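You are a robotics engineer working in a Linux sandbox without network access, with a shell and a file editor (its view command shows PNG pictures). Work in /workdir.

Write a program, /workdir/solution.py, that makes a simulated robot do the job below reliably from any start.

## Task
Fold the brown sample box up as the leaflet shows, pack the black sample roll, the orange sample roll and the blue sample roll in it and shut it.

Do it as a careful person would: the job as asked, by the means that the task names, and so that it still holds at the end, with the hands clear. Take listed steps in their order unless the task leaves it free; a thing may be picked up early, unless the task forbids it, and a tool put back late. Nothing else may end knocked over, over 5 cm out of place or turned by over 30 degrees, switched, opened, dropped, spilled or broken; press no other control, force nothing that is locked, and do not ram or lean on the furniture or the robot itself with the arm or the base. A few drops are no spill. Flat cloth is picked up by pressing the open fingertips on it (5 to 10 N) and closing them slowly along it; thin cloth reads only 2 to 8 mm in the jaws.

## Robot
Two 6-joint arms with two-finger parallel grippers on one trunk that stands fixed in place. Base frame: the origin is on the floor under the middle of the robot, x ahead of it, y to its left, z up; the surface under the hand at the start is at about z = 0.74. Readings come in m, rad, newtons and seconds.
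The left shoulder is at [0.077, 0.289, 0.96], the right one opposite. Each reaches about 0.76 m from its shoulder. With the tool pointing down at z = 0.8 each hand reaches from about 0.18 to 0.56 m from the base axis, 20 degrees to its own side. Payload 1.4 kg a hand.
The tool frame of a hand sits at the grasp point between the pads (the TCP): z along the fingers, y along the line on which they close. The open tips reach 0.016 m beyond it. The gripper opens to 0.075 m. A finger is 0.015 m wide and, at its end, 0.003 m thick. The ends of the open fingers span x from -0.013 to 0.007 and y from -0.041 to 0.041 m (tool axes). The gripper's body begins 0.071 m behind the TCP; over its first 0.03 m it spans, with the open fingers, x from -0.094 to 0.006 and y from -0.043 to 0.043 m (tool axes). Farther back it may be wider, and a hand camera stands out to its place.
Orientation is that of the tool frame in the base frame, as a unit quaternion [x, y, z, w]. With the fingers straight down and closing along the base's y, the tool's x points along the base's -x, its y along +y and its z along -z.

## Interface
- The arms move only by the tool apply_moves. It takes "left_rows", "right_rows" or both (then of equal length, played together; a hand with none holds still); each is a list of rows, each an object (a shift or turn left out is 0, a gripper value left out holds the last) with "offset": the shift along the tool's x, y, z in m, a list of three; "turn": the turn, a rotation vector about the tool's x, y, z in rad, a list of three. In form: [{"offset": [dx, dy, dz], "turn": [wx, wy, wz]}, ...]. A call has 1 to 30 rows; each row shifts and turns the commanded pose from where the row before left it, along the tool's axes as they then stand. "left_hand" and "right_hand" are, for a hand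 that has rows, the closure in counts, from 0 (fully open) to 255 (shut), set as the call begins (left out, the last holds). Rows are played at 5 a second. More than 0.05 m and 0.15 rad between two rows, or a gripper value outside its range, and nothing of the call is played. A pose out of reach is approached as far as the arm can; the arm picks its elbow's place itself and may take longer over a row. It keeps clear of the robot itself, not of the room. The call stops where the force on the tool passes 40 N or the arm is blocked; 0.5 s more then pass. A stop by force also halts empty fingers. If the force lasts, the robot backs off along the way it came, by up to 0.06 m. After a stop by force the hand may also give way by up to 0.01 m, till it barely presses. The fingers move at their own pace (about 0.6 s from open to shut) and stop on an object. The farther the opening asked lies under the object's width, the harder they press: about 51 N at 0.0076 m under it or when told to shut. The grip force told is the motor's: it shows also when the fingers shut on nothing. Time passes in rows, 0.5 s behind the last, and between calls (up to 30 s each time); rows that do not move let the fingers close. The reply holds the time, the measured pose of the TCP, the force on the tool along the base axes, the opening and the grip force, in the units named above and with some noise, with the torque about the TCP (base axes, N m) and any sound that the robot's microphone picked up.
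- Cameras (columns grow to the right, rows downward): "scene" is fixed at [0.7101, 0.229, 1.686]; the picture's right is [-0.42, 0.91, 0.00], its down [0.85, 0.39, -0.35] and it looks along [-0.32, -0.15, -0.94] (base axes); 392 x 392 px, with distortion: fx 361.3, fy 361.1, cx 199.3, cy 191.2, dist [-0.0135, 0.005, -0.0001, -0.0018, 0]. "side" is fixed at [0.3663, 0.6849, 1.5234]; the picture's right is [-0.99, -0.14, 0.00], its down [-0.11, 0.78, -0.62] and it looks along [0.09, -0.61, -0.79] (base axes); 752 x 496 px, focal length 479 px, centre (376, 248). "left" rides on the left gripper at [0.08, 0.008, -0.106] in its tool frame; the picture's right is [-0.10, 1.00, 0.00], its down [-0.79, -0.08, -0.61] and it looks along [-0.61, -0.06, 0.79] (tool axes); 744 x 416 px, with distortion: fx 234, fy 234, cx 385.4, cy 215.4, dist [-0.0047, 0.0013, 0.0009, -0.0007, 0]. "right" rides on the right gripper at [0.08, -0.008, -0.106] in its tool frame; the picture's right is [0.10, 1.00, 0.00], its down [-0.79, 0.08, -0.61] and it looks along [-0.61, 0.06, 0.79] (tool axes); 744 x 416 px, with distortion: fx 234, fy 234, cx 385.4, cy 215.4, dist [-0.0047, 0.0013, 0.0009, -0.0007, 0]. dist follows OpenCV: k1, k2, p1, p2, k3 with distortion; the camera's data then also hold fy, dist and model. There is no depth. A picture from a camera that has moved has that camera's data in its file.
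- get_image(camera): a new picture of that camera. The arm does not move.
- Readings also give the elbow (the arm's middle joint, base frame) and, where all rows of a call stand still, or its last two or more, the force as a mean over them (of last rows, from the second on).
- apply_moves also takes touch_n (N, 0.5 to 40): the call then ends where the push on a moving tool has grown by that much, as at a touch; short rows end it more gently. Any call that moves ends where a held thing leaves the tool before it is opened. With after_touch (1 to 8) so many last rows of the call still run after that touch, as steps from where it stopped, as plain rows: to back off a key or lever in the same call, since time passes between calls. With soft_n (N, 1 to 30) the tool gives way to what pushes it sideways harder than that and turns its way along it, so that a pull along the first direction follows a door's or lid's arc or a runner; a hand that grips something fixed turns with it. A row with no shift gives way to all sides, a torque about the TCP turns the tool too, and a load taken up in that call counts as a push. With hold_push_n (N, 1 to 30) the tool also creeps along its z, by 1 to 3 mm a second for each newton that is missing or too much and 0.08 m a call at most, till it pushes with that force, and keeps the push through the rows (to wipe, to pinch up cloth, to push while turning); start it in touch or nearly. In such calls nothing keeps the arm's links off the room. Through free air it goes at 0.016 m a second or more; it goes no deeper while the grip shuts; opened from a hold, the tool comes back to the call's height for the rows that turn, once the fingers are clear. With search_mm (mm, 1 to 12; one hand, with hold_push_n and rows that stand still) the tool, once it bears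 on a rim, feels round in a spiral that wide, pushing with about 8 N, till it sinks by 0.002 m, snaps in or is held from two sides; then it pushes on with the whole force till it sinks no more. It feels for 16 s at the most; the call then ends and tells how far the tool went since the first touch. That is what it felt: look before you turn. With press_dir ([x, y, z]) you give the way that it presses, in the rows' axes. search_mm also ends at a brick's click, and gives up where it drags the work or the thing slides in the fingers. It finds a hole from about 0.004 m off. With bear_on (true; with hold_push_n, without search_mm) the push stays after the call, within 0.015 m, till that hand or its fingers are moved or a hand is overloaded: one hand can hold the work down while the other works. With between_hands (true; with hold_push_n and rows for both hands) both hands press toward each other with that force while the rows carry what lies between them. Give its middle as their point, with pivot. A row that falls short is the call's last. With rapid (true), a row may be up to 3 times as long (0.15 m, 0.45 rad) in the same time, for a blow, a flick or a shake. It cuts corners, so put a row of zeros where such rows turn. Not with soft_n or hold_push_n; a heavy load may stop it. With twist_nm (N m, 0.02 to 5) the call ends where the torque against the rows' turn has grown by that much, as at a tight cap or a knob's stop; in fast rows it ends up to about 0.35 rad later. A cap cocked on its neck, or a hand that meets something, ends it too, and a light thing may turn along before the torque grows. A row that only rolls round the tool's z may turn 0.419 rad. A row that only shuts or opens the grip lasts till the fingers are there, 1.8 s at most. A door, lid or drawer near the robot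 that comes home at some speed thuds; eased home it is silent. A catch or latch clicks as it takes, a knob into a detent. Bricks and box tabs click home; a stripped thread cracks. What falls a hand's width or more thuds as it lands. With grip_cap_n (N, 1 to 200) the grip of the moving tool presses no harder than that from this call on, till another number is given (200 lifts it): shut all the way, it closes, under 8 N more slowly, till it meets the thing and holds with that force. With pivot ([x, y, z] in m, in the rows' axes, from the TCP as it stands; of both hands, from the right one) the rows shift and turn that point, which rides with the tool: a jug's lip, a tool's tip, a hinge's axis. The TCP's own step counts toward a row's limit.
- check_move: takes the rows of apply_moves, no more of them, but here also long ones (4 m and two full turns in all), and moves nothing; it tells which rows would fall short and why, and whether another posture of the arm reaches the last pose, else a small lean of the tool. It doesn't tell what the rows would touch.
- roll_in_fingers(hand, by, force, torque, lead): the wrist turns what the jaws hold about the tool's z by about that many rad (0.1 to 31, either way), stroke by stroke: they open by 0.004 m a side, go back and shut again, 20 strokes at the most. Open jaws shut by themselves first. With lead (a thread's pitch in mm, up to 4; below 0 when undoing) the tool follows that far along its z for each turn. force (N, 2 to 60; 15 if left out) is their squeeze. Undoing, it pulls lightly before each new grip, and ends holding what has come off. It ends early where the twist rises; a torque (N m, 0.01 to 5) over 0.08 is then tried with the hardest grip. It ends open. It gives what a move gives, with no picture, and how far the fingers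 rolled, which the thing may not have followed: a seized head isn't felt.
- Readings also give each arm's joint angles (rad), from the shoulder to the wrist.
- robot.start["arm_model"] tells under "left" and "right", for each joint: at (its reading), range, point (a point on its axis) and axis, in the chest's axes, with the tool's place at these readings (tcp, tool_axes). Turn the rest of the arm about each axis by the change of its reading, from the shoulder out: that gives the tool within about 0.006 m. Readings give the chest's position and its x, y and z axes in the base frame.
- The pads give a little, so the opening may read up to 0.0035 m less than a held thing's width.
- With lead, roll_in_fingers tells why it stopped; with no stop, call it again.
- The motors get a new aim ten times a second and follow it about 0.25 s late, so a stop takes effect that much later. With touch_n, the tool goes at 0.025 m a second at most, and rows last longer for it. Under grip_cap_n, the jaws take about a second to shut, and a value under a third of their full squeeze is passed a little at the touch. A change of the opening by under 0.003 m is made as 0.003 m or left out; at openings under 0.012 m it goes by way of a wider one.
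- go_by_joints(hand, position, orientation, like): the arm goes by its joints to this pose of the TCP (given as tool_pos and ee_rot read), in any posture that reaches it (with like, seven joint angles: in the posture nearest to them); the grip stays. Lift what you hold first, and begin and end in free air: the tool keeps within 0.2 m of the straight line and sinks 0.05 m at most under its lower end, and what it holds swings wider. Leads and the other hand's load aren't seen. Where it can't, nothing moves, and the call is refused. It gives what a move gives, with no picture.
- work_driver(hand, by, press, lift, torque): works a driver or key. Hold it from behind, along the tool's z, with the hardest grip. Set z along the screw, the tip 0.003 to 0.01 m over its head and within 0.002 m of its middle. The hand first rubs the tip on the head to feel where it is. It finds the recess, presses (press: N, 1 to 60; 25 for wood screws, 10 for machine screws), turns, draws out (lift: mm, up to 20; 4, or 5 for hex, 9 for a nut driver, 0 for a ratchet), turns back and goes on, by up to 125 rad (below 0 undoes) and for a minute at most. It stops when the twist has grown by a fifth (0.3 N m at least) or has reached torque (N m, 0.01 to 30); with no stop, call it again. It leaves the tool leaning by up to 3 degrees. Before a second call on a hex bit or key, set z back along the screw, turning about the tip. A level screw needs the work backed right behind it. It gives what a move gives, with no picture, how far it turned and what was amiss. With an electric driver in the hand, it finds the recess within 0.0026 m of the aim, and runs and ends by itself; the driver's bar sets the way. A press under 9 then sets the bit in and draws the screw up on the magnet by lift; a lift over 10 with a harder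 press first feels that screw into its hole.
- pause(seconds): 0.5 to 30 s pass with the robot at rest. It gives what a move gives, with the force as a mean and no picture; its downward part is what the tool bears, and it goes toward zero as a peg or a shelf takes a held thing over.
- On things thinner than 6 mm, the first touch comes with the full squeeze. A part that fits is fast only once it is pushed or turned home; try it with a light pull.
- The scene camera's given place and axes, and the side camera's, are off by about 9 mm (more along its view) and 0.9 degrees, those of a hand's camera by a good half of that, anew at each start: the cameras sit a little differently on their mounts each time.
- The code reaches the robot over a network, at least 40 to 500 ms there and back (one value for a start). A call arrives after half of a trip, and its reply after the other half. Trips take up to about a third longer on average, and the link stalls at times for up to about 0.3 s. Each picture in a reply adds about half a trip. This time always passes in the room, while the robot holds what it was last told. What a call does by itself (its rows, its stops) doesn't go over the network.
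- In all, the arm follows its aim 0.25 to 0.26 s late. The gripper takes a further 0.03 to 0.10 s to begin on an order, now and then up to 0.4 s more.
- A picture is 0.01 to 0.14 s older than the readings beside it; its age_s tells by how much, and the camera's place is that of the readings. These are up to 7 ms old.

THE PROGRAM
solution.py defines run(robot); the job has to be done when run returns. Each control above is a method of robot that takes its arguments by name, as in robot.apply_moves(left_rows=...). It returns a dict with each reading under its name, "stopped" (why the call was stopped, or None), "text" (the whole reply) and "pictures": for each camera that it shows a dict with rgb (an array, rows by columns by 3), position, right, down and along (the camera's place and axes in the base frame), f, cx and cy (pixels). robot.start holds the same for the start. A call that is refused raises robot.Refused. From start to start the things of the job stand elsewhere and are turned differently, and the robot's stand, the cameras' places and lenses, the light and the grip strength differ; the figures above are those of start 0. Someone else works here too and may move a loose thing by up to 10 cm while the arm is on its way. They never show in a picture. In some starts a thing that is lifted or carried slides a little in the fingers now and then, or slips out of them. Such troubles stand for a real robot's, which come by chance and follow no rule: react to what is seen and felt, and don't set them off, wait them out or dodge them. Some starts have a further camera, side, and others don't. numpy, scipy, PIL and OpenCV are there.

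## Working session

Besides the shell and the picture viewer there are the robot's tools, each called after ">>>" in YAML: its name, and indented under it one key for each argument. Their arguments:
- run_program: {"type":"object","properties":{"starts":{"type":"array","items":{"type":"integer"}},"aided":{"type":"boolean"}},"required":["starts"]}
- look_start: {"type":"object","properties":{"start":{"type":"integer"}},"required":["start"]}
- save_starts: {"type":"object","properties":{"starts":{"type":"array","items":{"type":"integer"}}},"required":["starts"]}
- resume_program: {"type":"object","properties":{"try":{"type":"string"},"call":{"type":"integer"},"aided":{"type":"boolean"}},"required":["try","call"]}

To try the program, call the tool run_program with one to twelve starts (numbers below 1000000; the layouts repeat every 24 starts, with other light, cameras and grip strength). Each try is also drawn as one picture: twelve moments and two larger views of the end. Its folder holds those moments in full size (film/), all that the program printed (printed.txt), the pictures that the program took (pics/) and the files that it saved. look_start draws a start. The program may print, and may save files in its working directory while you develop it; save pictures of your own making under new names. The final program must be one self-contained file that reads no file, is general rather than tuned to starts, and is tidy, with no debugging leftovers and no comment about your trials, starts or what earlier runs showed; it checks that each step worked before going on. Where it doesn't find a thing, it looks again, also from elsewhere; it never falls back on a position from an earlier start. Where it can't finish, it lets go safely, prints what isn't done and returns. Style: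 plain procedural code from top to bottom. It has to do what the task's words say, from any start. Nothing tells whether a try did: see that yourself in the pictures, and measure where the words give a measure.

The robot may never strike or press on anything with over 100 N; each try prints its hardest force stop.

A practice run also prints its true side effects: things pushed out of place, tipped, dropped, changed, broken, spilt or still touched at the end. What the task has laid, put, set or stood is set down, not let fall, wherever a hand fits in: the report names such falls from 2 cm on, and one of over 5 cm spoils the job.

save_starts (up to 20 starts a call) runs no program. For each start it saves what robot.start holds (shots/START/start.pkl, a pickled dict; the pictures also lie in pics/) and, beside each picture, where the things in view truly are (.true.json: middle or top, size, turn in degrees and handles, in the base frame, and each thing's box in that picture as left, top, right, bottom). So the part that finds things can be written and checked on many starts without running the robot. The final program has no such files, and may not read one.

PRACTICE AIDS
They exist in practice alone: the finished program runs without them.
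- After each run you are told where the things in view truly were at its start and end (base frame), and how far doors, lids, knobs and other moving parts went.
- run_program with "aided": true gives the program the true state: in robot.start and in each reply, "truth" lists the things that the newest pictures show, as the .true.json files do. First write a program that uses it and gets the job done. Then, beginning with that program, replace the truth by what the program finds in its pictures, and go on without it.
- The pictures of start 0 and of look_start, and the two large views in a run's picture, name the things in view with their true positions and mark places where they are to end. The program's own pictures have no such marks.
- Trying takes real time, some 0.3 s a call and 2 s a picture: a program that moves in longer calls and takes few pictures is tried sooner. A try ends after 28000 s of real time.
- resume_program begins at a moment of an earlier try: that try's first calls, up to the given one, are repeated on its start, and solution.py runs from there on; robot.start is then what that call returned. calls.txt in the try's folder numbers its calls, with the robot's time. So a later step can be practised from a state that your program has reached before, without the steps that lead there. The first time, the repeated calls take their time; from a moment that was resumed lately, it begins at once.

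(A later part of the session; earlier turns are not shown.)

>>> run_program:
  starts: [50,51,53,55,56,58,59,62,64,68,69,71]
  aided: true

```text
start 50: the program ran to its end; ended at 1267 s after 659 calls; force stops 0; side effects: none; picture: runs/071_start50/film.png
truly, at the start (base frame, m): brown sample box middle [0.506, 0.041, 0.741], turned 7.0 degrees; black sample roll middle [0.584, -0.191, 0.752], turned -45.0 degrees; brown sample box inside top [0.506, 0.042, 0.743], turned 7.0 degrees; orange sample roll middle [0.396, -0.208, 0.752], turned -149.0 degrees; blue sample roll middle [0.45, -0.342, 0.752], turned 61.0 degrees; brown sample box left side middle [0.406, 0.028, 0.741], turned to 0.0 degrees (shut 90.0, open 0.0); brown sample box left back ear middle [0.394, 0.133, 0.741], turned to 0.0 degrees (shut 90.0, open 0.0); brown sample box left front ear middle [0.419, -0.077, 0.741], turned to 0.0 degrees (shut 90.0, open 0.0); brown sample box left lid wing middle [0.39, 0.237, 0.741], turned to 0.0 degrees (shut 90.0, open 0.0); brown sample box inner wall middle [0.524, -0.108, 0.741], turned to 0.0 degrees (shut 90.0, open 0.0); brown sample box back wall middle [0.493, 0.146, 0.741], turned to -0.0 degrees (shut 90.0, open 0.0); brown sample box wall top middle [0.521, -0.087, 0.741], turned to 0.0 degrees (shut 90.0, open 0.0); brown sample box front wall middle [0.519, -0.064, 0.741], turned to -0.0 degrees (shut 90.0, open 0.0); brown sample box lid middle [0.481, 0.245, 0.741], turned to 0.0 degrees (shut 90.0, open 0.0); brown sample box right side middle [0.606, 0.053, 0.741], turned to 0.0 degrees (shut 90.0, open 0.0); brown sample box right front ear middle [0.619, -0.053, 0.741], turned to 0.0 degrees (shut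 90.0, open 0.0)
truly, at the end (base frame, m): brown sample box middle [0.402, 0.004, 0.741], turned 1.0 degrees; black sample roll middle [0.398, 0.038, 0.755], turned -44.0 degrees; brown sample box inside top [0.402, 0.006, 0.743], turned 1.0 degrees; orange sample roll middle [0.432, -0.022, 0.755], turned -154.0 degrees; blue sample roll middle [0.365, -0.029, 0.755], turned 65.0 degrees; brown sample box left back ear middle [0.34, 0.086, 0.76], turned to 89.5 degrees (shut 90.0, open 0.0); brown sample box left front ear middle [0.346, -0.081, 0.76], turned to 89.5 degrees (shut 90.0, open 0.0); brown sample box back wall middle [0.4, 0.091, 0.761], turned to 89.9 degrees (shut 90.0, open 0.0); brown sample box wall top middle [0.404, -0.079, 0.78], turned to 81.2 degrees (shut 90.0, open 0.0); brown sample box front wall middle [0.404, -0.083, 0.761], turned to 89.3 degrees (shut 90.0, open 0.0); brown sample box inner wall middle [0.404, -0.076, 0.762], turned to 97.6 degrees (shut 90.0, open 0.0); brown sample box lid flap middle [0.404, -0.072, 0.758], turned to 87.9 degrees (shut 90.0, open 0.0); brown sample box right back ear middle [0.459, 0.089, 0.76], turned to 89.5 degrees (shut 90.0, open 0.0); brown sample box right front ear middle [0.462, -0.078, 0.761], turned to 89.5 degrees (shut 90.0, open 0.0); brown sample box left lid wing middle [0.324, 0.005, 0.762], turned to 87.5 degrees (shut 90.0, open 0.0); brown sample box left side middle [0.32, 0.002, 0.761], turned to 90.3 degrees (shut 90.0, open 0.0)
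truly, parts that move: brown sample box left side turns from 90 (shut) to 0 (open) degrees: 0 at the start, -0.1 to 149.6 on the way, 90.3 at the end; brown sample box left back ear turns from 90 (shut) to 0 (open) degrees: 0 at the start, -35.4 to 151.4 on the way, 89.5 at the end; brown sample box left front ear turns from 90 (shut) to 0 (open) degrees: 0 at the start, -34.7 to 144.3 on the way, 89.5 at the end; brown sample box left lid wing turns from 90 (shut) to 0 (open) degrees: 0 at the start, 0 to 146.5 on the way, 87.5 at the end; brown sample box inner wall turns from 90 (shut) to 0 (open) degrees: 0 at the start, 0 to 110.6 on the way, 97.6 at the end; brown sample box back wall turns from 90 (shut) to 0 (open) degrees: -0 at the start, -2.1 to 89.9 on the way, 89.9 at the end; brown sample box wall top turns from 90 (shut) to 0 (open) degrees: 0 at the start, 0 to 98.6 on the way, 81.2 at the end; brown sample box front wall turns from 90 (shut) to 0 (open) degrees: -0 at the start, -1.4 to 90.9 on the way, 89.3 at the end
Trouble when trying to move the rolls out of the way: the orange roll has moved
END step 15 t1267 LS90 RS90?/91 LFE90 RFE90 LBE90 RBE90 FW89 WT81/79 IW98/100 BW90 LID92?/87 FL88 LW88/90 RW87?

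start 51: the program ran to its end; ended at 1614 s after 744 calls; force stops 0; side effects: none; picture: runs/071_start51/film.png
truly, at the start (base frame, m): brown sample box middle [0.458, 0.199, 0.741], turned 0.0 degrees; black sample roll middle [0.396, -0.215, 0.752], turned 131.0 degrees; brown sample box inside top [0.458, 0.201, 0.743], turned 0.0 degrees; orange sample roll middle [0.485, -0.204, 0.752], turned -138.0 degrees; blue sample roll middle [0.638, -0.142, 0.752], turned -141.0 degrees; brown sample box left front ear middle [0.357, 0.093, 0.741], turned to 0.0 degrees (shut 90.0, open 0.0); brown sample box left side middle [0.357, 0.2, 0.741], turned to 0.0 degrees (shut 90.0, open 0.0); brown sample box front wall middle [0.458, 0.093, 0.741], turned to -0.0 degrees (shut 90.0, open 0.0); brown sample box wall top middle [0.457, 0.071, 0.741], turned to 0.0 degrees (shut 90.0, open 0.0); brown sample box inner wall middle [0.457, 0.049, 0.741], turned to 0.0 degrees (shut 90.0, open 0.0); brown sample box left back ear middle [0.358, 0.305, 0.741], turned to 0.0 degrees (shut 90.0, open 0.0); brown sample box back wall middle [0.459, 0.305, 0.741], turned to -0.0 degrees (shut 90.0, open 0.0); brown sample box right front ear middle [0.558, 0.092, 0.741], turned to 0.0 degrees (shut 90.0, open 0.0); brown sample box right side middle [0.559, 0.199, 0.741], turned to 0.0 degrees (shut 90.0, open 0.0); brown sample box left lid wing middle [0.368, 0.409, 0.741], turned to 0.0 degrees (shut 90.0, open 0.0); brown sample box right back ear middle [0.559, 0.304, 0.741], turned to 0.0 degrees (shut 90.0, open 0.0)
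truly, at the end (base frame, m): brown sample box middle [0.405, 0.007, 0.741], turned 2.0 degrees; black sample roll middle [0.401, 0.038, 0.755], turned 129.0 degrees; brown sample box inside top [0.405, 0.009, 0.743], turned 2.0 degrees; blue sample roll middle [0.368, -0.03, 0.755], turned 162.0 degrees; brown sample box left back ear middle [0.342, 0.088, 0.76], turned to 89.5 degrees (shut 90.0, open 0.0); brown sample box left front ear middle [0.35, -0.078, 0.76], turned to 89.5 degrees (shut 90.0, open 0.0); brown sample box back wall middle [0.402, 0.094, 0.761], turned to 89.7 degrees (shut 90.0, open 0.0); brown sample box wall top middle [0.408, -0.076, 0.78], turned to 80.5 degrees (shut 90.0, open 0.0); brown sample box front wall middle [0.409, -0.079, 0.761], turned to 89.3 degrees (shut 90.0, open 0.0); brown sample box inner wall middle [0.408, -0.072, 0.762], turned to 98.3 degrees (shut 90.0, open 0.0); brown sample box lid flap middle [0.408, -0.069, 0.758], turned to 87.6 degrees (shut 90.0, open 0.0); brown sample box right back ear middle [0.462, 0.093, 0.76], turned to 89.5 degrees (shut 90.0, open 0.0); brown sample box right front ear middle [0.467, -0.074, 0.76], turned to 89.5 degrees (shut 90.0, open 0.0); brown sample box left lid wing middle [0.327, 0.007, 0.762], turned to 87.1 degrees (shut 90.0, open 0.0); brown sample box left side middle [0.324, 0.004, 0.761], turned to 89.8 degrees (shut 90.0, open 0.0); brown sample box lid middle [0.405, 0.013, 0.776], turned to 92.6 degrees (shut 90.0, open 0.0)
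truly, parts that move: brown sample box left front ear turns from 90 (shut) to 0 (open) degrees: 0 at the start, -28 to 145.8 on the way, 89.5 at the end; brown sample box left side turns from 90 (shut) to 0 (open) degrees: 0 at the start, -0.1 to 148.1 on the way, 89.8 at the end; brown sample box front wall turns from 90 (shut) to 0 (open) degrees: -0 at the start, -0.6 to 90.8 on the way, 89.3 at the end; brown sample box wall top turns from 90 (shut) to 0 (open) degrees: 0 at the start, 0 to 98.5 on the way, 80.5 at the end; brown sample box inner wall turns from 90 (shut) to 0 (open) degrees: 0 at the start, 0 to 111.2 on the way, 98.3 at the end; brown sample box left back ear turns from 90 (shut) to 0 (open) degrees: 0 at the start, -28.7 to 151.2 on the way, 89.5 at the end; brown sample box back wall turns from 90 (shut) to 0 (open) degrees: -0 at the start, -2.2 to 90.7 on the way, 89.7 at the end; brown sample box right front ear turns from 90 (shut) to 0 (open) degrees: 0 at the start, -27.8 to 143.9 on the way, 89.5 at the end
Trouble when trying to move the rolls out of the way: the black roll is not where it should be
Trouble when trying to move the rolls out of the way: no camera shows the blue roll
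Trouble when trying to pack the orange roll: stopped in row 6 (right hand): the held thing left the tool; the commanded pose is now the measured one
To shut the lid did not work at once.
END step 15 t1614 LS90/92 RS90?/92 LFE90/92 RFE90/91 LBE90 RBE90/91 FW89 WT80/78 IW98/100 BW90 LID93/88 FL88 LW87/82 RW87?

start 53: the program ran to its end; ended at 1367 s after 707 calls; force stops 0; side effects: none; picture: runs/071_start53/film.png
truly, at the start (base frame, m): brown sample box middle [0.4, 0.094, 0.741], turned 35.0 degrees; black sample roll middle [0.351, -0.302, 0.752], turned -159.0 degrees; brown sample box inside top [0.399, 0.096, 0.743], turned 35.0 degrees; orange sample roll middle [0.636, -0.177, 0.752], turned 178.0 degrees; blue sample roll middle [0.439, -0.138, 0.752], turned -157.0 degrees; brown sample box left front ear middle [0.379, -0.051, 0.741], turned to 0.0 degrees (shut 90.0, open 0.0); brown sample box left back ear middle [0.258, 0.122, 0.741], turned to 0.0 degrees (shut 90.0, open 0.0); brown sample box left side middle [0.318, 0.036, 0.741], turned to 0.0 degrees (shut 90.0, open 0.0); brown sample box inner wall middle [0.487, -0.029, 0.741], turned to 0.0 degrees (shut 90.0, open 0.0); brown sample box back wall middle [0.339, 0.181, 0.741], turned to -0.0 degrees (shut 90.0, open 0.0); brown sample box wall top middle [0.474, -0.011, 0.741], turned to 0.0 degrees (shut 90.0, open 0.0); brown sample box left lid wing middle [0.205, 0.213, 0.741], turned to 0.0 degrees (shut 90.0, open 0.0); brown sample box front wall middle [0.461, 0.008, 0.741], turned to -0.0 degrees (shut 90.0, open 0.0); brown sample box lid middle [0.282, 0.263, 0.741], turned to -0.0 degrees (shut 90.0, open 0.0); brown sample box right back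 ear middle [0.422, 0.238, 0.741], turned to 0.0 degrees (shut 90.0, open 0.0); brown sample box right side middle [0.483, 0.152, 0.741], turned to 0.0 degrees (shut 90.0, open 0.0)
truly, at the end (base frame, m): brown sample box middle [0.391, 0.001, 0.741], turned 15.0 degrees; black sample roll middle [0.391, 0.037, 0.755], turned -149.0 degrees; brown sample box inside top [0.391, 0.002, 0.743], turned 15.0 degrees; orange sample roll middle [0.42, -0.026, 0.755], turned -172.0 degrees; blue sample roll middle [0.361, -0.039, 0.755], turned -148.0 degrees; brown sample box left front ear middle [0.357, -0.095, 0.76], turned to 89.5 degrees (shut 90.0, open 0.0); brown sample box wall top middle [0.413, -0.08, 0.78], turned to 86.3 degrees (shut 90.0, open 0.0); brown sample box back wall middle [0.369, 0.086, 0.761], turned to 86.6 degrees (shut 90.0, open 0.0); brown sample box front wall middle [0.414, -0.083, 0.761], turned to 89.2 degrees (shut 90.0, open 0.0); brown sample box left back ear middle [0.312, 0.066, 0.76], turned to 89.2 degrees (shut 90.0, open 0.0); brown sample box right back ear middle [0.428, 0.097, 0.76], turned to 89.2 degrees (shut 90.0, open 0.0); brown sample box inner wall middle [0.412, -0.076, 0.761], turned to 92.7 degrees (shut 90.0, open 0.0); brown sample box lid flap middle [0.411, -0.072, 0.766], turned to 86.2 degrees (shut 90.0, open 0.0); brown sample box left side middle [0.313, -0.02, 0.761], turned to 90.0 degrees (shut 90.0, open 0.0); brown sample box left lid wing middle [0.315, -0.015, 0.766], turned to 87.3 degrees (shut 90.0, open 0.0); brown sample box right front ear middle [0.469, -0.065, 0.761], turned to 89.5 degrees (shut 90.0, open 0.0)
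truly, parts that move: brown sample box left front ear turns from 90 (shut) to 0 (open) degrees: 0 at the start, -27.6 to 144.4 on the way, 89.5 at the end; brown sample box left back ear turns from 90 (shut) to 0 (open) degrees: 0 at the start, -27.9 to 150.8 on the way, 89.2 at the end; brown sample box left side turns from 90 (shut) to 0 (open) degrees: 0 at the start, -0.1 to 147.4 on the way, 90 at the end; brown sample box inner wall turns from 90 (shut) to 0 (open) degrees: 0 at the start, 0 to 109 on the way, 92.7 at the end; brown sample box back wall turns from 90 (shut) to 0 (open) degrees: -0 at the start, -1.4 to 86.6 on the way, 86.6 at the end; brown sample box wall top turns from 90 (shut) to 0 (open) degrees: 0 at the start, 0 to 98.5 on the way, 86.3 at the end; brown sample box left lid wing turns from 90 (shut) to 0 (open) degrees: 0 at the start, 0 to 146.2 on the way, 87.3 at the end; brown sample box front wall turns from 90 (shut) to 0 (open) degrees: -0 at the start, -0.7 to 91.1 on the way, 89.2 at the end
Trouble when trying to move the rolls out of the way: the orange roll has moved
To raise the back wall did not work at once.
Trouble when trying to raise the back wall: the fingers shut on nothing
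To fold the lid's flap in did not work at once.
END step 15 t1367 LS90/92 RS90?/91 LFE90 RFE90 LBE89 RBE89 FW89 WT86/79 IW93/100 BW87/95 LID93?/82 FL86/88 LW87/83 RW88?/90

start 55: the program ran to its end; ended at 1405 s after 735 calls; force stops 0; side effects: none; picture: runs/071_start55/film.png
truly, at the start (base frame, m): brown sample box middle [0.407, -0.028, 0.741], turned -30.0 degrees; black sample roll middle [0.361, -0.279, 0.752], turned 122.0 degrees; brown sample box inside top [0.407, -0.027, 0.743], turned -30.0 degrees; orange sample roll middle [0.537, -0.268, 0.752], turned 5.0 degrees; blue sample roll middle [0.618, -0.199, 0.752], turned -168.0 degrees; brown sample box left side middle [0.319, 0.021, 0.741], turned to 0.0 degrees (shut 90.0, open 0.0); brown sample box inner wall middle [0.332, -0.159, 0.741], turned to 0.0 degrees (shut 90.0, open 0.0); brown sample box left front ear middle [0.267, -0.072, 0.741], turned to 0.0 degrees (shut 90.0, open 0.0); brown sample box left back ear middle [0.371, 0.112, 0.741], turned to 0.0 degrees (shut 90.0, open 0.0); brown sample box wall top middle [0.343, -0.14, 0.741], turned to 0.0 degrees (shut 90.0, open 0.0); brown sample box right front ear middle [0.441, -0.171, 0.741], turned to 0.0 degrees (shut 90.0, open 0.0); brown sample box front wall middle [0.354, -0.12, 0.741], turned to -0.0 degrees (shut 90.0, open 0.0); brown sample box back wall middle [0.459, 0.064, 0.741], turned to -0.0 degrees (shut 90.0, open 0.0); brown sample box left lid wing middle [0.43, 0.198, 0.741], turned to 0.0 degrees (shut 90.0, open 0.0); brown sample box right side middle [0.494, -0.078, 0.741], turned to 0.0 degrees (shut 90.0, open 0.0); brown sample box lid middle [0.508, 0.151, 0.741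], turned to 0.0 degrees (shut 90.0, open 0.0)
truly, at the end (base frame, m): brown sample box middle [0.396, 0.002, 0.741], turned 7.0 degrees; black sample roll middle [0.391, 0.037, 0.755], turned 133.0 degrees; brown sample box inside top [0.395, 0.004, 0.743], turned 7.0 degrees; orange sample roll middle [0.429, -0.021, 0.755], turned 3.0 degrees; blue sample roll middle [0.358, -0.025, 0.755], turned -152.0 degrees; brown sample box left front ear middle [0.348, -0.088, 0.76], turned to 89.5 degrees (shut 90.0, open 0.0); brown sample box wall top middle [0.406, -0.081, 0.78], turned to 78.8 degrees (shut 90.0, open 0.0); brown sample box left back ear middle [0.326, 0.077, 0.76], turned to 89.3 degrees (shut 90.0, open 0.0); brown sample box back wall middle [0.385, 0.089, 0.761], turned to 87.2 degrees (shut 90.0, open 0.0); brown sample box front wall middle [0.406, -0.084, 0.761], turned to 89.3 degrees (shut 90.0, open 0.0); brown sample box inner wall middle [0.406, -0.077, 0.762], turned to 99.9 degrees (shut 90.0, open 0.0); brown sample box lid flap middle [0.405, -0.073, 0.758], turned to 84.5 degrees (shut 90.0, open 0.0); brown sample box right back ear middle [0.445, 0.092, 0.76], turned to 89.3 degrees (shut 90.0, open 0.0); brown sample box right front ear middle [0.464, -0.074, 0.76], turned to 89.5 degrees (shut 90.0, open 0.0); brown sample box left side middle [0.315, -0.008, 0.761], turned to 89.7 degrees (shut 90.0, open 0.0); brown sample box left lid wing middle [0.318, -0.003, 0.762], turned to 87.1 degrees (shut 90.0, open 0.0)
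truly, parts that move: brown sample box left side turns from 90 (shut) to 0 (open) degrees: 0 at the start, -0.1 to 146.9 on the way, 89.7 at the end; brown sample box inner wall turns from 90 (shut) to 0 (open) degrees: 0 at the start, 0 to 111.6 on the way, 99.9 at the end; brown sample box left front ear turns from 90 (shut) to 0 (open) degrees: 0 at the start, -26 to 145.4 on the way, 89.5 at the end; brown sample box left back ear turns from 90 (shut) to 0 (open) degrees: 0 at the start, -26.5 to 150.9 on the way, 89.3 at the end; brown sample box wall top turns from 90 (shut) to 0 (open) degrees: 0 at the start, 0 to 98.6 on the way, 78.8 at the end; brown sample box right front ear turns from 90 (shut) to 0 (open) degrees: 0 at the start, -43.2 to 143.4 on the way, 89.5 at the end; brown sample box front wall turns from 90 (shut) to 0 (open) degrees: -0 at the start, -0.1 to 90.9 on the way, 89.3 at the end; brown sample box back wall turns from 90 (shut) to 0 (open) degrees: -0 at the start, -1.3 to 90.7 on the way, 87.2 at the end
Trouble when trying to pack the blue roll: the blue roll is not where it should be
To shut the lid did not work at once.
END step 15 t1405 LS90 RS90?/94 LFE90 RFE90 LBE89/91 RBE89/91 FW89 WT79 IW100 BW87/90 LID95?/88 FL84/88 LW87/90 RW87?/89

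start 56: the program ran to its end; ended at 1193 s after 639 calls; force stops 0; side effects: none; picture: runs/071_start56/film.png
truly, at the start (base frame, m): brown sample box middle [0.438, 0.066, 0.741], turned 10.0 degrees; black sample roll middle [0.431, -0.226, 0.752], turned 157.0 degrees; brown sample box inside top [0.437, 0.067, 0.743], turned 10.0 degrees; orange sample roll middle [0.631, -0.077, 0.752], turned -24.0 degrees; blue sample roll middle [0.539, -0.205, 0.752], turned -5.0 degrees; brown sample box left back ear middle [0.321, 0.153, 0.741], turned to 0.0 degrees (shut 90.0, open 0.0); brown sample box left side middle [0.338, 0.049, 0.741], turned to 0.0 degrees (shut 90.0, open 0.0); brown sample box back wall middle [0.42, 0.17, 0.741], turned to -0.0 degrees (shut 90.0, open 0.0); brown sample box left lid wing middle [0.313, 0.257, 0.741], turned to 0.0 degrees (shut 90.0, open 0.0); brown sample box lid middle [0.403, 0.269, 0.741], turned to 0.0 degrees (shut 90.0, open 0.0); brown sample box left front ear middle [0.357, -0.056, 0.741], turned to 0.0 degrees (shut 90.0, open 0.0); brown sample box front wall middle [0.455, -0.038, 0.741], turned to -0.0 degrees (shut 90.0, open 0.0); brown sample box right back ear middle [0.519, 0.186, 0.741], turned to 0.0 degrees (shut 90.0, open 0.0); brown sample box right side middle [0.537, 0.083, 0.741], turned to 0.0 degrees (shut 90.0, open 0.0); brown sample box wall top middle [0.459, -0.061, 0.741], turned to 0.0 degrees (shut 90.0, open 0.0); brown sample box right lid wing middle [0.493, 0.287, 0.741], turned to 0.0 degrees (shut 90.0, open 0.0)
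truly, at the end (base frame, m): brown sample box middle [0.406, -0.001, 0.741], turned 4.0 degrees; brown sample box inside top [0.406, 0.0, 0.743], turned 4.0 degrees; orange sample roll middle [0.428, -0.035, 0.755], turned -56.0 degrees; blue sample roll middle [0.36, -0.038, 0.755], turned -18.0 degrees; brown sample box left front ear middle [0.353, -0.088, 0.76], turned to 89.5 degrees (shut 90.0, open 0.0); brown sample box wall top middle [0.411, -0.085, 0.78], turned to 81.7 degrees (shut 90.0, open 0.0); brown sample box left back ear middle [0.341, 0.078, 0.76], turned to 90.1 degrees (shut 90.0, open 0.0); brown sample box front wall middle [0.411, -0.088, 0.761], turned to 89.3 degrees (shut 90.0, open 0.0); brown sample box back wall middle [0.4, 0.085, 0.761], turned to 89.5 degrees (shut 90.0, open 0.0); brown sample box inner wall middle [0.411, -0.081, 0.762], turned to 97.1 degrees (shut 90.0, open 0.0); brown sample box lid flap middle [0.41, -0.077, 0.758], turned to 87.4 degrees (shut 90.0, open 0.0); brown sample box right back ear middle [0.46, 0.086, 0.761], turned to 89.4 degrees (shut 90.0, open 0.0); brown sample box right front ear middle [0.469, -0.081, 0.761], turned to 89.5 degrees (shut 90.0, open 0.0); brown sample box left side middle [0.324, -0.006, 0.761], turned to 89.8 degrees (shut 90.0, open 0.0); brown sample box left lid wing middle [0.328, -0.003, 0.762], turned to 89.0 degrees (shut 90.0, open 0.0); brown sample box lid middle [0.405, 0.004, 0.776], turned to 92.8 degrees (shut 90.0, open 0.0)
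truly, parts that move: brown sample box left back ear turns from 90 (shut) to 0 (open) degrees: 0 at the start, -27.8 to 151.7 on the way, 90.1 at the end; brown sample box left side turns from 90 (shut) to 0 (open) degrees: 0 at the start, -0.1 to 147.8 on the way, 89.8 at the end; brown sample box back wall turns from 90 (shut) to 0 (open) degrees: -0 at the start, -1.6 to 89.5 on the way, 89.5 at the end; brown sample box left lid wing turns from 90 (shut) to 0 (open) degrees: 0 at the start, 0 to 148.8 on the way, 89 at the end; brown sample box lid turns from 90 (shut) to 0 (open) degrees: 0 at the start, -1.2 to 92.8 on the way, 92.8 at the end; brown sample box left front ear turns from 90 (shut) to 0 (open) degrees: 0 at the start, -27.8 to 145.8 on the way, 89.5 at the end; brown sample box front wall turns from 90 (shut) to 0 (open) degrees: -0 at the start, -0.3 to 90.8 on the way, 89.3 at the end; brown sample box right back ear turns from 90 (shut) to 0 (open) degrees: 0 at the start, -23.7 to 149.4 on the way, 89.4 at the end
END step 15 t1193 LS90 RS89? LFE90 RFE90 LBE90 RBE89 FW89 WT82/78 IW97/100 BW90 LID93?/89 FL87 LW89/91 RW87?

start 58: the program ran to its end; ended at 1485 s after 721 calls; force stops 0; side effects: none; picture: runs/071_start58/film.png
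truly, at the start (base frame, m): brown sample box middle [0.504, 0.025, 0.741], turned 19.0 degrees; black sample roll middle [0.631, -0.345, 0.752], turned 149.0 degrees; brown sample box inside top [0.503, 0.026, 0.743], turned 19.0 degrees; orange sample roll middle [0.413, -0.242, 0.752], turned 80.0 degrees; blue sample roll middle [0.574, -0.194, 0.752], turned -18.0 degrees; brown sample box left back ear middle [0.375, 0.091, 0.741], turned to 0.0 degrees (shut 90.0, open 0.0); brown sample box left side middle [0.409, -0.009, 0.741], turned to 0.0 degrees (shut 90.0, open 0.0); brown sample box left lid wing middle [0.349, 0.192, 0.741], turned to 0.0 degrees (shut 90.0, open 0.0); brown sample box back wall middle [0.469, 0.124, 0.741], turned to -0.0 degrees (shut 90.0, open 0.0); brown sample box left front ear middle [0.445, -0.109, 0.741], turned to 0.0 degrees (shut 90.0, open 0.0); brown sample box lid middle [0.436, 0.219, 0.741], turned to 0.0 degrees (shut 90.0, open 0.0); brown sample box front wall middle [0.539, -0.075, 0.741], turned to -0.0 degrees (shut 90.0, open 0.0); brown sample box wall top middle [0.546, -0.096, 0.741], turned to 0.0 degrees (shut 90.0, open 0.0); brown sample box lid flap middle [0.404, 0.31, 0.741], turned to 0.0 degrees (shut 90.0, open 0.0); brown sample box inner wall middle [0.554, -0.117, 0.741], turned to 0.0 degrees (shut 90.0, open 0.0); brown sample box right back ear middle [0.564, 0.157, 0.741], turned to 0.0 degrees (shut 90.0, open 0.0)
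truly, at the end (base frame, m): brown sample box middle [0.414, -0.04, 0.741], turned 3.0 degrees; black sample roll middle [0.407, -0.007, 0.755], turned 110.0 degrees; brown sample box inside top [0.414, -0.039, 0.743], turned 3.0 degrees; orange sample roll middle [0.441, -0.07, 0.755], turned 67.0 degrees; blue sample roll middle [0.372, -0.075, 0.755], turned -56.0 degrees; brown sample box lid flap middle [0.407, 0.106, 0.932], turned to 81.4 degrees (shut 90.0, open 0.0); brown sample box left lid wing middle [0.33, 0.079, 0.855], turned to 87.1 degrees (shut 90.0, open 0.0); brown sample box left front ear middle [0.36, -0.127, 0.761], turned to 89.5 degrees (shut 90.0, open 0.0); brown sample box lid middle [0.407, 0.096, 0.848], turned to 24.6 degrees (shut 90.0, open 0.0); brown sample box wall top middle [0.419, -0.124, 0.78], turned to 78.6 degrees (shut 90.0, open 0.0); brown sample box front wall middle [0.419, -0.127, 0.761], turned to 89.3 degrees (shut 90.0, open 0.0); brown sample box inner wall middle [0.419, -0.12, 0.762], turned to 100.1 degrees (shut 90.0, open 0.0); brown sample box right lid wing middle [0.489, 0.087, 0.855], turned to 75.2 degrees (shut 90.0, open 0.0); brown sample box right front ear middle [0.477, -0.12, 0.761], turned to 89.8 degrees (shut 90.0, open 0.0); brown sample box left side middle [0.333, -0.045, 0.761], turned to 88.2 degrees (shut 90.0, open 0.0); brown sample box left back ear middle [0.35, 0.04, 0.761], turned to 88.7 degrees (shut 90.0, open 0.0)
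truly, parts that move: brown sample box left back ear turns from 90 (shut) to 0 (open) degrees: 0 at the start, -20 to 151.3 on the way, 88.7 at the end; brown sample box left side turns from 90 (shut) to 0 (open) degrees: 0 at the start, -0.1 to 144.6 on the way, 88.2 at the end; brown sample box left lid wing turns from 90 (shut) to 0 (open) degrees: 0 at the start, 0 to 145.7 on the way, 87.1 at the end; brown sample box back wall turns from 90 (shut) to 0 (open) degrees: -0 at the start, -1.6 to 90.6 on the way, 48.2 at the end; brown sample box left front ear turns from 90 (shut) to 0 (open) degrees: 0 at the start, -19.6 to 144 on the way, 89.5 at the end; brown sample box lid turns from 90 (shut) to 0 (open) degrees: 0 at the start, -3 to 47 on the way, 24.6 at the end; brown sample box front wall turns from 90 (shut) to 0 (open) degrees: -0 at the start, -0.6 to 90.9 on the way, 89.3 at the end; brown sample box wall top turns from 90 (shut) to 0 (open) degrees: 0 at the start, 0 to 98.3 on the way, 78.6 at the end
To shut the lid did not work at once.
To shut the lid did not work at once.
To shut the lid did not work at once.
To shut the lid did not work at once.
The job is not done: I could not shut the lid, nor any step after that.
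END step 15 t1485 LS88 RS88?/91 LFE90 RFE90 LBE89 RBE89? FW89 WT79 IW100 BW49 LID25 FL81 LW87 RW75/79

start 59: the program ran to its end; ended at 1387 s after 676 calls; force stops 0; side effects: none; picture: runs/071_start59/film.png
truly, at the start (base frame, m): brown sample box middle [0.458, 0.132, 0.741], turned -26.0 degrees; black sample roll middle [0.388, -0.299, 0.752], turned 162.0 degrees; brown sample box inside top [0.459, 0.133, 0.743], turned -26.0 degrees; orange sample roll middle [0.448, -0.158, 0.752], turned -160.0 degrees; blue sample roll middle [0.337, -0.13, 0.752], turned -23.0 degrees; brown sample box left front ear middle [0.321, 0.08, 0.741], turned to 0.0 degrees (shut 90.0, open 0.0); brown sample box left side middle [0.367, 0.176, 0.741], turned to 0.0 degrees (shut 90.0, open 0.0); brown sample box front wall middle [0.412, 0.037, 0.741], turned to -0.0 degrees (shut 90.0, open 0.0); brown sample box wall top middle [0.402, 0.017, 0.741], turned to 0.0 degrees (shut 90.0, open 0.0); brown sample box inner wall middle [0.392, -0.003, 0.741], turned to 0.0 degrees (shut 90.0, open 0.0); brown sample box left back ear middle [0.414, 0.27, 0.741], turned to 0.0 degrees (shut 90.0, open 0.0); brown sample box back wall middle [0.504, 0.227, 0.741], turned to -0.0 degrees (shut 90.0, open 0.0); brown sample box right front ear middle [0.501, -0.008, 0.741], turned to 0.0 degrees (shut 90.0, open 0.0); brown sample box right side middle [0.548, 0.088, 0.741], turned to 0.0 degrees (shut 90.0, open 0.0); brown sample box right back ear middle [0.594, 0.182, 0.741], turned to 0.0 degrees (shut 90.0, open 0.0); brown sample box left lid wing middle [0.467, 0.36, 0.741], turned to 0.0 degrees (shut 90.0, open 0.0)
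truly, at the end (base frame, m): brown sample box middle [0.437, 0.005, 0.741], turned 11.0 degrees; black sample roll middle [0.423, 0.038, 0.755], turned -175.0 degrees; brown sample box inside top [0.437, 0.007, 0.743], turned 11.0 degrees; blue sample roll middle [0.401, -0.033, 0.755], turned -53.0 degrees; brown sample box left front ear middle [0.396, -0.087, 0.76], turned to 89.5 degrees (shut 90.0, open 0.0); brown sample box left back ear middle [0.363, 0.076, 0.76], turned to 89.2 degrees (shut 90.0, open 0.0); brown sample box back wall middle [0.421, 0.092, 0.761], turned to 86.5 degrees (shut 90.0, open 0.0); brown sample box wall top middle [0.453, -0.077, 0.78], turned to 78.3 degrees (shut 90.0, open 0.0); brown sample box front wall middle [0.453, -0.08, 0.761], turned to 89.4 degrees (shut 90.0, open 0.0); brown sample box right back ear middle [0.48, 0.099, 0.76], turned to 89.2 degrees (shut 90.0, open 0.0); brown sample box inner wall middle [0.452, -0.073, 0.762], turned to 100.4 degrees (shut 90.0, open 0.0); brown sample box lid flap middle [0.451, -0.068, 0.768], turned to 86.6 degrees (shut 90.0, open 0.0); brown sample box left side middle [0.357, -0.01, 0.761], turned to 89.9 degrees (shut 90.0, open 0.0); brown sample box left lid wing middle [0.36, -0.005, 0.767], turned to 87.3 degrees (shut 90.0, open 0.0); brown sample box right front ear middle [0.51, -0.066, 0.76], turned to 89.5 degrees (shut 90.0, open 0.0); brown sample box lid middle [0.436, 0.013, 0.781], turned to 92.2 degrees (shut 90.0, open 0.0)
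truly, parts that move: brown sample box left front ear turns from 90 (shut) to 0 (open) degrees: 0 at the start, -31.7 to 144.1 on the way, 89.5 at the end; brown sample box left side turns from 90 (shut) to 0 (open) degrees: 0 at the start, 0 to 149 on the way, 89.9 at the end; brown sample box front wall turns from 90 (shut) to 0 (open) degrees: -0 at the start, -1.6 to 90.8 on the way, 89.4 at the end; brown sample box wall top turns from 90 (shut) to 0 (open) degrees: 0 at the start, 0 to 98.6 on the way, 78.3 at the end; brown sample box inner wall turns from 90 (shut) to 0 (open) degrees: 0 at the start, 0 to 110.4 on the way, 100.4 at the end; brown sample box left back ear turns from 90 (shut) to 0 (open) degrees: 0 at the start, -32.4 to 150.7 on the way, 89.2 at the end; brown sample box back wall turns from 90 (shut) to 0 (open) degrees: -0 at the start, -5.2 to 90.7 on the way, 86.5 at the end; brown sample box right front ear turns from 90 (shut) to 0 (open) degrees: 0 at the start, -27.8 to 144.8 on the way, 89.5 at the end
Trouble when trying to fold the side walls up: the box is not where it should be
Trouble when trying to fold the side walls up: the box is not where it should be
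Trouble when trying to fold the side walls up: the box is not where it should be
END step 15 t1386 LS90/92 RS90?/92 LFE90 RFE90 LBE89 RBE89 FW89 WT78 IW100 BW86 LID92? FL87 LW87/91 RW87?

start 62: the program ran to its end; ended at 207 s after 141 calls; force stops 0; side effects: sample box on the floor; picture: runs/071_start62/film.png
truly, at the start (base frame, m): brown sample box middle [0.496, 0.073, 0.741], turned 6.0 degrees; black sample roll middle [0.59, -0.169, 0.752], turned 157.0 degrees; brown sample box inside top [0.496, 0.075, 0.743], turned 6.0 degrees; orange sample roll middle [0.405, -0.171, 0.752], turned -105.0 degrees; blue sample roll middle [0.697, -0.119, 0.752], turned -163.0 degrees; brown sample box left side middle [0.396, 0.063, 0.741], turned to 0.0 degrees (shut 90.0, open 0.0); brown sample box left back ear middle [0.385, 0.167, 0.741], turned to 0.0 degrees (shut 90.0, open 0.0); brown sample box left front ear middle [0.406, -0.043, 0.741], turned to 0.0 degrees (shut 90.0, open 0.0); brown sample box back wall middle [0.485, 0.178, 0.741], turned to -0.0 degrees (shut 90.0, open 0.0); brown sample box left lid wing middle [0.384, 0.272, 0.741], turned to 0.0 degrees (shut 90.0, open 0.0); brown sample box inner wall middle [0.511, -0.077, 0.741], turned to 0.0 degrees (shut 90.0, open 0.0); brown sample box wall top middle [0.508, -0.055, 0.741], turned to 0.0 degrees (shut 90.0, open 0.0); brown sample box front wall middle [0.506, -0.032, 0.741], turned to -0.0 degrees (shut 90.0, open 0.0); brown sample box lid middle [0.475, 0.278, 0.741], turned to 0.0 degrees (shut 90.0, open 0.0); brown sample box right side middle [0.596, 0.083, 0.741], turned to 0.0 degrees (shut 90.0, open 0.0); brown sample box right back ear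 middle [0.585, 0.187, 0.741], turned to 0.0 degrees (shut 90.0, open 0.0)
truly, at the end (base frame, m): brown sample box middle [0.473, 0.321, 0.002], turned 117.0 degrees; black sample roll middle [0.543, -0.318, 0.752], turned 156.0 degrees; brown sample box inside top [0.472, 0.32, 0.003], turned 117.0 degrees; orange sample roll middle [0.391, -0.319, 0.752], turned -104.0 degrees; blue sample roll middle [0.468, -0.361, 0.752], turned -163.0 degrees
truly, parts that move: brown sample box left side turns from 90 (shut) to 0 (open) degrees: 0 at the start, 0 to 0 on the way, 0 at the end; brown sample box left back ear turns from 90 (shut) to 0 (open) degrees: 0 at the start, 0 to 0 on the way, 0 at the end; brown sample box left front ear turns from 90 (shut) to 0 (open) degrees: 0 at the start, 0 to 0 on the way, 0 at the end; brown sample box back wall turns from 90 (shut) to 0 (open) degrees: -0 at the start, -0 to -0 on the way, 0 at the end; brown sample box left lid wing turns from 90 (shut) to 0 (open) degrees: 0 at the start, 0 to 0 on the way, -0 at the end; brown sample box inner wall turns from 90 (shut) to 0 (open) degrees: 0 at the start, 0 to 0 on the way, 0 at the end; brown sample box wall top turns from 90 (shut) to 0 (open) degrees: 0 at the start, 0 to 0 on the way, 0 at the end; brown sample box front wall turns from 90 (shut) to 0 (open) degrees: -0 at the start, -0 to -0 on the way, 0 at the end
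Trouble when trying to fold the side walls up: the blank is not where it should be
Trouble when trying to fold the side walls up: no camera shows the box
Trouble when trying to fold the side walls up: no camera shows the box
Trouble when trying to fold the side walls up: no camera shows the box
The job is not done: I could not fold the side walls up, nor any step after that.
END step 3 t207

start 64: the program ran to its end; ended at 1356 s after 636 calls; force stops 0; side effects: none; picture: runs/071_start64/film.png
truly, at the start (base frame, m): brown sample box middle [0.401, 0.112, 0.741], turned 2.0 degrees; black sample roll middle [0.259, -0.205, 0.752], turned -180.0 degrees; brown sample box inside top [0.401, 0.114, 0.743], turned 2.0 degrees; orange sample roll middle [0.545, -0.114, 0.752], turned 149.0 degrees; blue sample roll middle [0.496, -0.197, 0.752], turned -14.0 degrees; brown sample box left side middle [0.301, 0.109, 0.741], turned to 0.0 degrees (shut 90.0, open 0.0); brown sample box left front ear middle [0.305, 0.003, 0.741], turned to 0.0 degrees (shut 90.0, open 0.0); brown sample box front wall middle [0.405, 0.007, 0.741], turned to -0.0 degrees (shut 90.0, open 0.0); brown sample box wall top middle [0.406, -0.016, 0.741], turned to 0.0 degrees (shut 90.0, open 0.0); brown sample box left back ear middle [0.298, 0.214, 0.741], turned to 0.0 degrees (shut 90.0, open 0.0); brown sample box inner wall middle [0.406, -0.038, 0.741], turned to 0.0 degrees (shut 90.0, open 0.0); brown sample box back wall middle [0.398, 0.218, 0.741], turned to -0.0 degrees (shut 90.0, open 0.0); brown sample box right side middle [0.502, 0.116, 0.741], turned to 0.0 degrees (shut 90.0, open 0.0); brown sample box right front ear middle [0.505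, 0.009, 0.741], turned to 0.0 degrees (shut 90.0, open 0.0); brown sample box left lid wing middle [0.303, 0.318, 0.741], turned to 0.0 degrees (shut 90.0, open 0.0); brown sample box right back ear middle [0.498, 0.221, 0.741], turned to 0.0 degrees (shut 90.0, open 0.0)
truly, at the end (base frame, m): brown sample box middle [0.432, 0.019, 0.741], turned 8.0 degrees; black sample roll middle [0.417, 0.05, 0.755], turned 160.0 degrees; brown sample box inside top [0.432, 0.021, 0.743], turned 8.0 degrees; orange sample roll middle [0.458, -0.012, 0.755], turned 159.0 degrees; blue sample roll middle [0.394, -0.02, 0.755], turned -4.0 degrees; brown sample box left back ear middle [0.362, 0.093, 0.76], turned to 89.8 degrees (shut 90.0, open 0.0); brown sample box back wall middle [0.42, 0.106, 0.761], turned to 86.6 degrees (shut 90.0, open 0.0); brown sample box left front ear middle [0.386, -0.072, 0.76], turned to 89.5 degrees (shut 90.0, open 0.0); brown sample box right back ear middle [0.48, 0.11, 0.76], turned to 89.3 degrees (shut 90.0, open 0.0); brown sample box wall top middle [0.443, -0.064, 0.78], turned to 80.8 degrees (shut 90.0, open 0.0); brown sample box front wall middle [0.444, -0.067, 0.761], turned to 89.3 degrees (shut 90.0, open 0.0); brown sample box inner wall middle [0.443, -0.06, 0.762], turned to 98.0 degrees (shut 90.0, open 0.0); brown sample box lid flap middle [0.442, -0.056, 0.767], turned to 86.5 degrees (shut 90.0, open 0.0); brown sample box left lid wing middle [0.354, 0.013, 0.766], turned to 87.2 degrees (shut 90.0, open 0.0); brown sample box lid middle [0.431, 0.026, 0.781], turned to 92.5 degrees (shut 90.0, open 0.0); brown sample box left side middle [0.351, 0.008, 0.761], turned to 90.2 degrees (shut 90.0, open 0.0)
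truly, parts that move: brown sample box left side turns from 90 (shut) to 0 (open) degrees: 0 at the start, -0.1 to 148.1 on the way, 90.2 at the end; brown sample box left front ear turns from 90 (shut) to 0 (open) degrees: 0 at the start, -28 to 144.2 on the way, 89.5 at the end; brown sample box front wall turns from 90 (shut) to 0 (open) degrees: -0 at the start, -2.6 to 90.9 on the way, 89.3 at the end; brown sample box wall top turns from 90 (shut) to 0 (open) degrees: 0 at the start, 0 to 98.7 on the way, 80.8 at the end; brown sample box left back ear turns from 90 (shut) to 0 (open) degrees: 0 at the start, -28.7 to 150.8 on the way, 89.8 at the end; brown sample box inner wall turns from 90 (shut) to 0 (open) degrees: 0 at the start, 0 to 110.9 on the way, 98 at the end; brown sample box back wall turns from 90 (shut) to 0 (open) degrees: -0 at the start, -9.3 to 90.7 on the way, 86.6 at the end; brown sample box right side turns from 90 (shut) to 0 (open) degrees: 0 at the start, 0 to 148.8 on the way, 90.4 at the end
Trouble when trying to move the rolls out of the way: the black roll is not where it should be
END step 15 t1356 LS90 RS90?/92 LFE90 RFE90? LBE90 RBE89 FW89 WT81/78 IW98/100 BW87/89 LID92/89 FL86/88 LW87/90 RW88?

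start 68: the program ran to its end; ended at 141 s after 114 calls; force stops 0; side effects: none; picture: runs/071_start68/film.png
truly, at the start (base frame, m): brown sample box middle [0.494, 0.133, 0.741], turned 18.0 degrees; black sample roll middle [0.451, -0.138, 0.752], turned -57.0 degrees; brown sample box inside top [0.494, 0.135, 0.743], turned 18.0 degrees; orange sample roll middle [0.671, -0.101, 0.752], turned -37.0 degrees; blue sample roll middle [0.534, -0.132, 0.752], turned -4.0 degrees; brown sample box left back ear middle [0.367, 0.203, 0.741], turned to 0.0 degrees (shut 90.0, open 0.0); brown sample box left side middle [0.398, 0.103, 0.741], turned to 0.0 degrees (shut 90.0, open 0.0); brown sample box left front ear middle [0.431, 0.001, 0.741], turned to 0.0 degrees (shut 90.0, open 0.0); brown sample box left lid wing middle [0.344, 0.305, 0.741], turned to 0.0 degrees (shut 90.0, open 0.0); brown sample box back wall middle [0.462, 0.234, 0.741], turned to -0.0 degrees (shut 90.0, open 0.0); brown sample box lid middle [0.432, 0.33, 0.741], turned to 0.0 degrees (shut 90.0, open 0.0); brown sample box front wall middle [0.526, 0.033, 0.741], turned to -0.0 degrees (shut 90.0, open 0.0); brown sample box inner wall middle [0.54, -0.01, 0.741], turned to 0.0 degrees (shut 90.0, open 0.0); brown sample box wall top middle [0.533, 0.011, 0.741], turned to 0.0 degrees (shut 90.0, open 0.0); brown sample box right back ear middle [0.558, 0.264, 0.741], turned to 0.0 degrees (shut 90.0, open 0.0); brown sample box right side middle [0.59, 0.164, 0.741], turned to 0.0 degrees (shut 90.0, open 0.0)
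truly, at the end (base frame, m): brown sample box middle [0.494, 0.133, 0.741], turned 18.0 degrees; black sample roll middle [0.493, -0.321, 0.752], turned -54.0 degrees; brown sample box inside top [0.494, 0.135, 0.743], turned 18.0 degrees; orange sample roll middle [0.671, -0.101, 0.752], turned -37.0 degrees; blue sample roll middle [0.38, -0.318, 0.752], turned -1.0 degrees; brown sample box left lid wing middle [0.344, 0.305, 0.741], turned to 0.0 degrees (shut 90.0, open 0.0); brown sample box lid flap middle [0.402, 0.421, 0.741], turned to 0.0 degrees (shut 90.0, open 0.0); brown sample box lid middle [0.432, 0.33, 0.741], turned to 0.0 degrees (shut 90.0, open 0.0); brown sample box left back ear middle [0.367, 0.203, 0.741], turned to 0.0 degrees (shut 90.0, open 0.0); brown sample box back wall middle [0.462, 0.234, 0.741], turned to -0.0 degrees (shut 90.0, open 0.0); brown sample box right lid wing middle [0.518, 0.36, 0.741], turned to 0.0 degrees (shut 90.0, open 0.0); brown sample box left side middle [0.398, 0.103, 0.741], turned to 0.0 degrees (shut 90.0, open 0.0); brown sample box right back ear middle [0.558, 0.264, 0.741], turned to 0.0 degrees (shut 90.0, open 0.0); brown sample box right side middle [0.59, 0.164, 0.741], turned to 0.0 degrees (shut 90.0, open 0.0)
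truly, parts that move: brown sample box left back ear turns from 90 (shut) to 0 (open) degrees: 0 at the start, 0 to 0 on the way, 0 at the end; brown sample box left side turns from 90 (shut) to 0 (open) degrees: 0 at the start, 0 to 0 on the way, 0 at the end; brown sample box left front ear turns from 90 (shut) to 0 (open) degrees: 0 at the start, 0 to 0 on the way, 0 at the end; brown sample box left lid wing turns from 90 (shut) to 0 (open) degrees: 0 at the start, 0 to 0 on the way, 0 at the end; brown sample box back wall turns from 90 (shut) to 0 (open) degrees: -0 at the start, -0 to -0 on the way, -0 at the end; brown sample box lid turns from 90 (shut) to 0 (open) degrees: 0 at the start, 0 to 0 on the way, 0 at the end; brown sample box front wall turns from 90 (shut) to 0 (open) degrees: -0 at the start, -0 to -0 on the way, -0 at the end; brown sample box inner wall turns from 90 (shut) to 0 (open) degrees: 0 at the start, 0 to 0 on the way, 0 at the end
Trouble when trying to move the rolls out of the way: the black roll is not where it should be
Trouble when trying to move the rolls out of the way: the orange roll has moved
Trouble when trying to move the rolls out of the way: the orange roll has moved
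Trouble when trying to move the rolls out of the way: the orange roll has moved
The job is not done: I could not move the rolls out of the way, nor any step after that.
END step 2 t141

start 69: the program ran to its end; ended at 1295 s after 643 calls; force stops 0; side effects: none; picture: runs/071_start69/film.png
truly, at the start (base frame, m): brown sample box middle [0.473, 0.061, 0.741], turned -4.0 degrees; black sample roll middle [0.345, -0.242, 0.752], turned 69.0 degrees; brown sample box inside top [0.473, 0.062, 0.743], turned -4.0 degrees; orange sample roll middle [0.471, -0.336, 0.752], turned -123.0 degrees; blue sample roll middle [0.45, -0.189, 0.752], turned 76.0 degrees; brown sample box left side middle [0.372, 0.068, 0.741], turned to 0.0 degrees (shut 90.0, open 0.0); brown sample box left back ear middle [0.38, 0.172, 0.741], turned to 0.0 degrees (shut 90.0, open 0.0); brown sample box left front ear middle [0.365, -0.039, 0.741], turned to 0.0 degrees (shut 90.0, open 0.0); brown sample box back wall middle [0.48, 0.166, 0.741], turned to -0.0 degrees (shut 90.0, open 0.0); brown sample box front wall middle [0.465, -0.045, 0.741], turned to -0.0 degrees (shut 90.0, open 0.0); brown sample box wall top middle [0.464, -0.067, 0.741], turned to 0.0 degrees (shut 90.0, open 0.0); brown sample box left lid wing middle [0.397, 0.276, 0.741], turned to 0.0 degrees (shut 90.0, open 0.0); brown sample box inner wall middle [0.462, -0.089, 0.741], turned to 0.0 degrees (shut 90.0, open 0.0); brown sample box right side middle [0.573, 0.054, 0.741], turned to 0.0 degrees (shut 90.0, open 0.0); brown sample box lid middle [0.487, 0.266, 0.741], turned to 0.0 degrees (shut 90.0, open 0.0); brown sample box right back ear middle [0.58, 0.158,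 0.741], turned to 0.0 degrees (shut 90.0, open 0.0)
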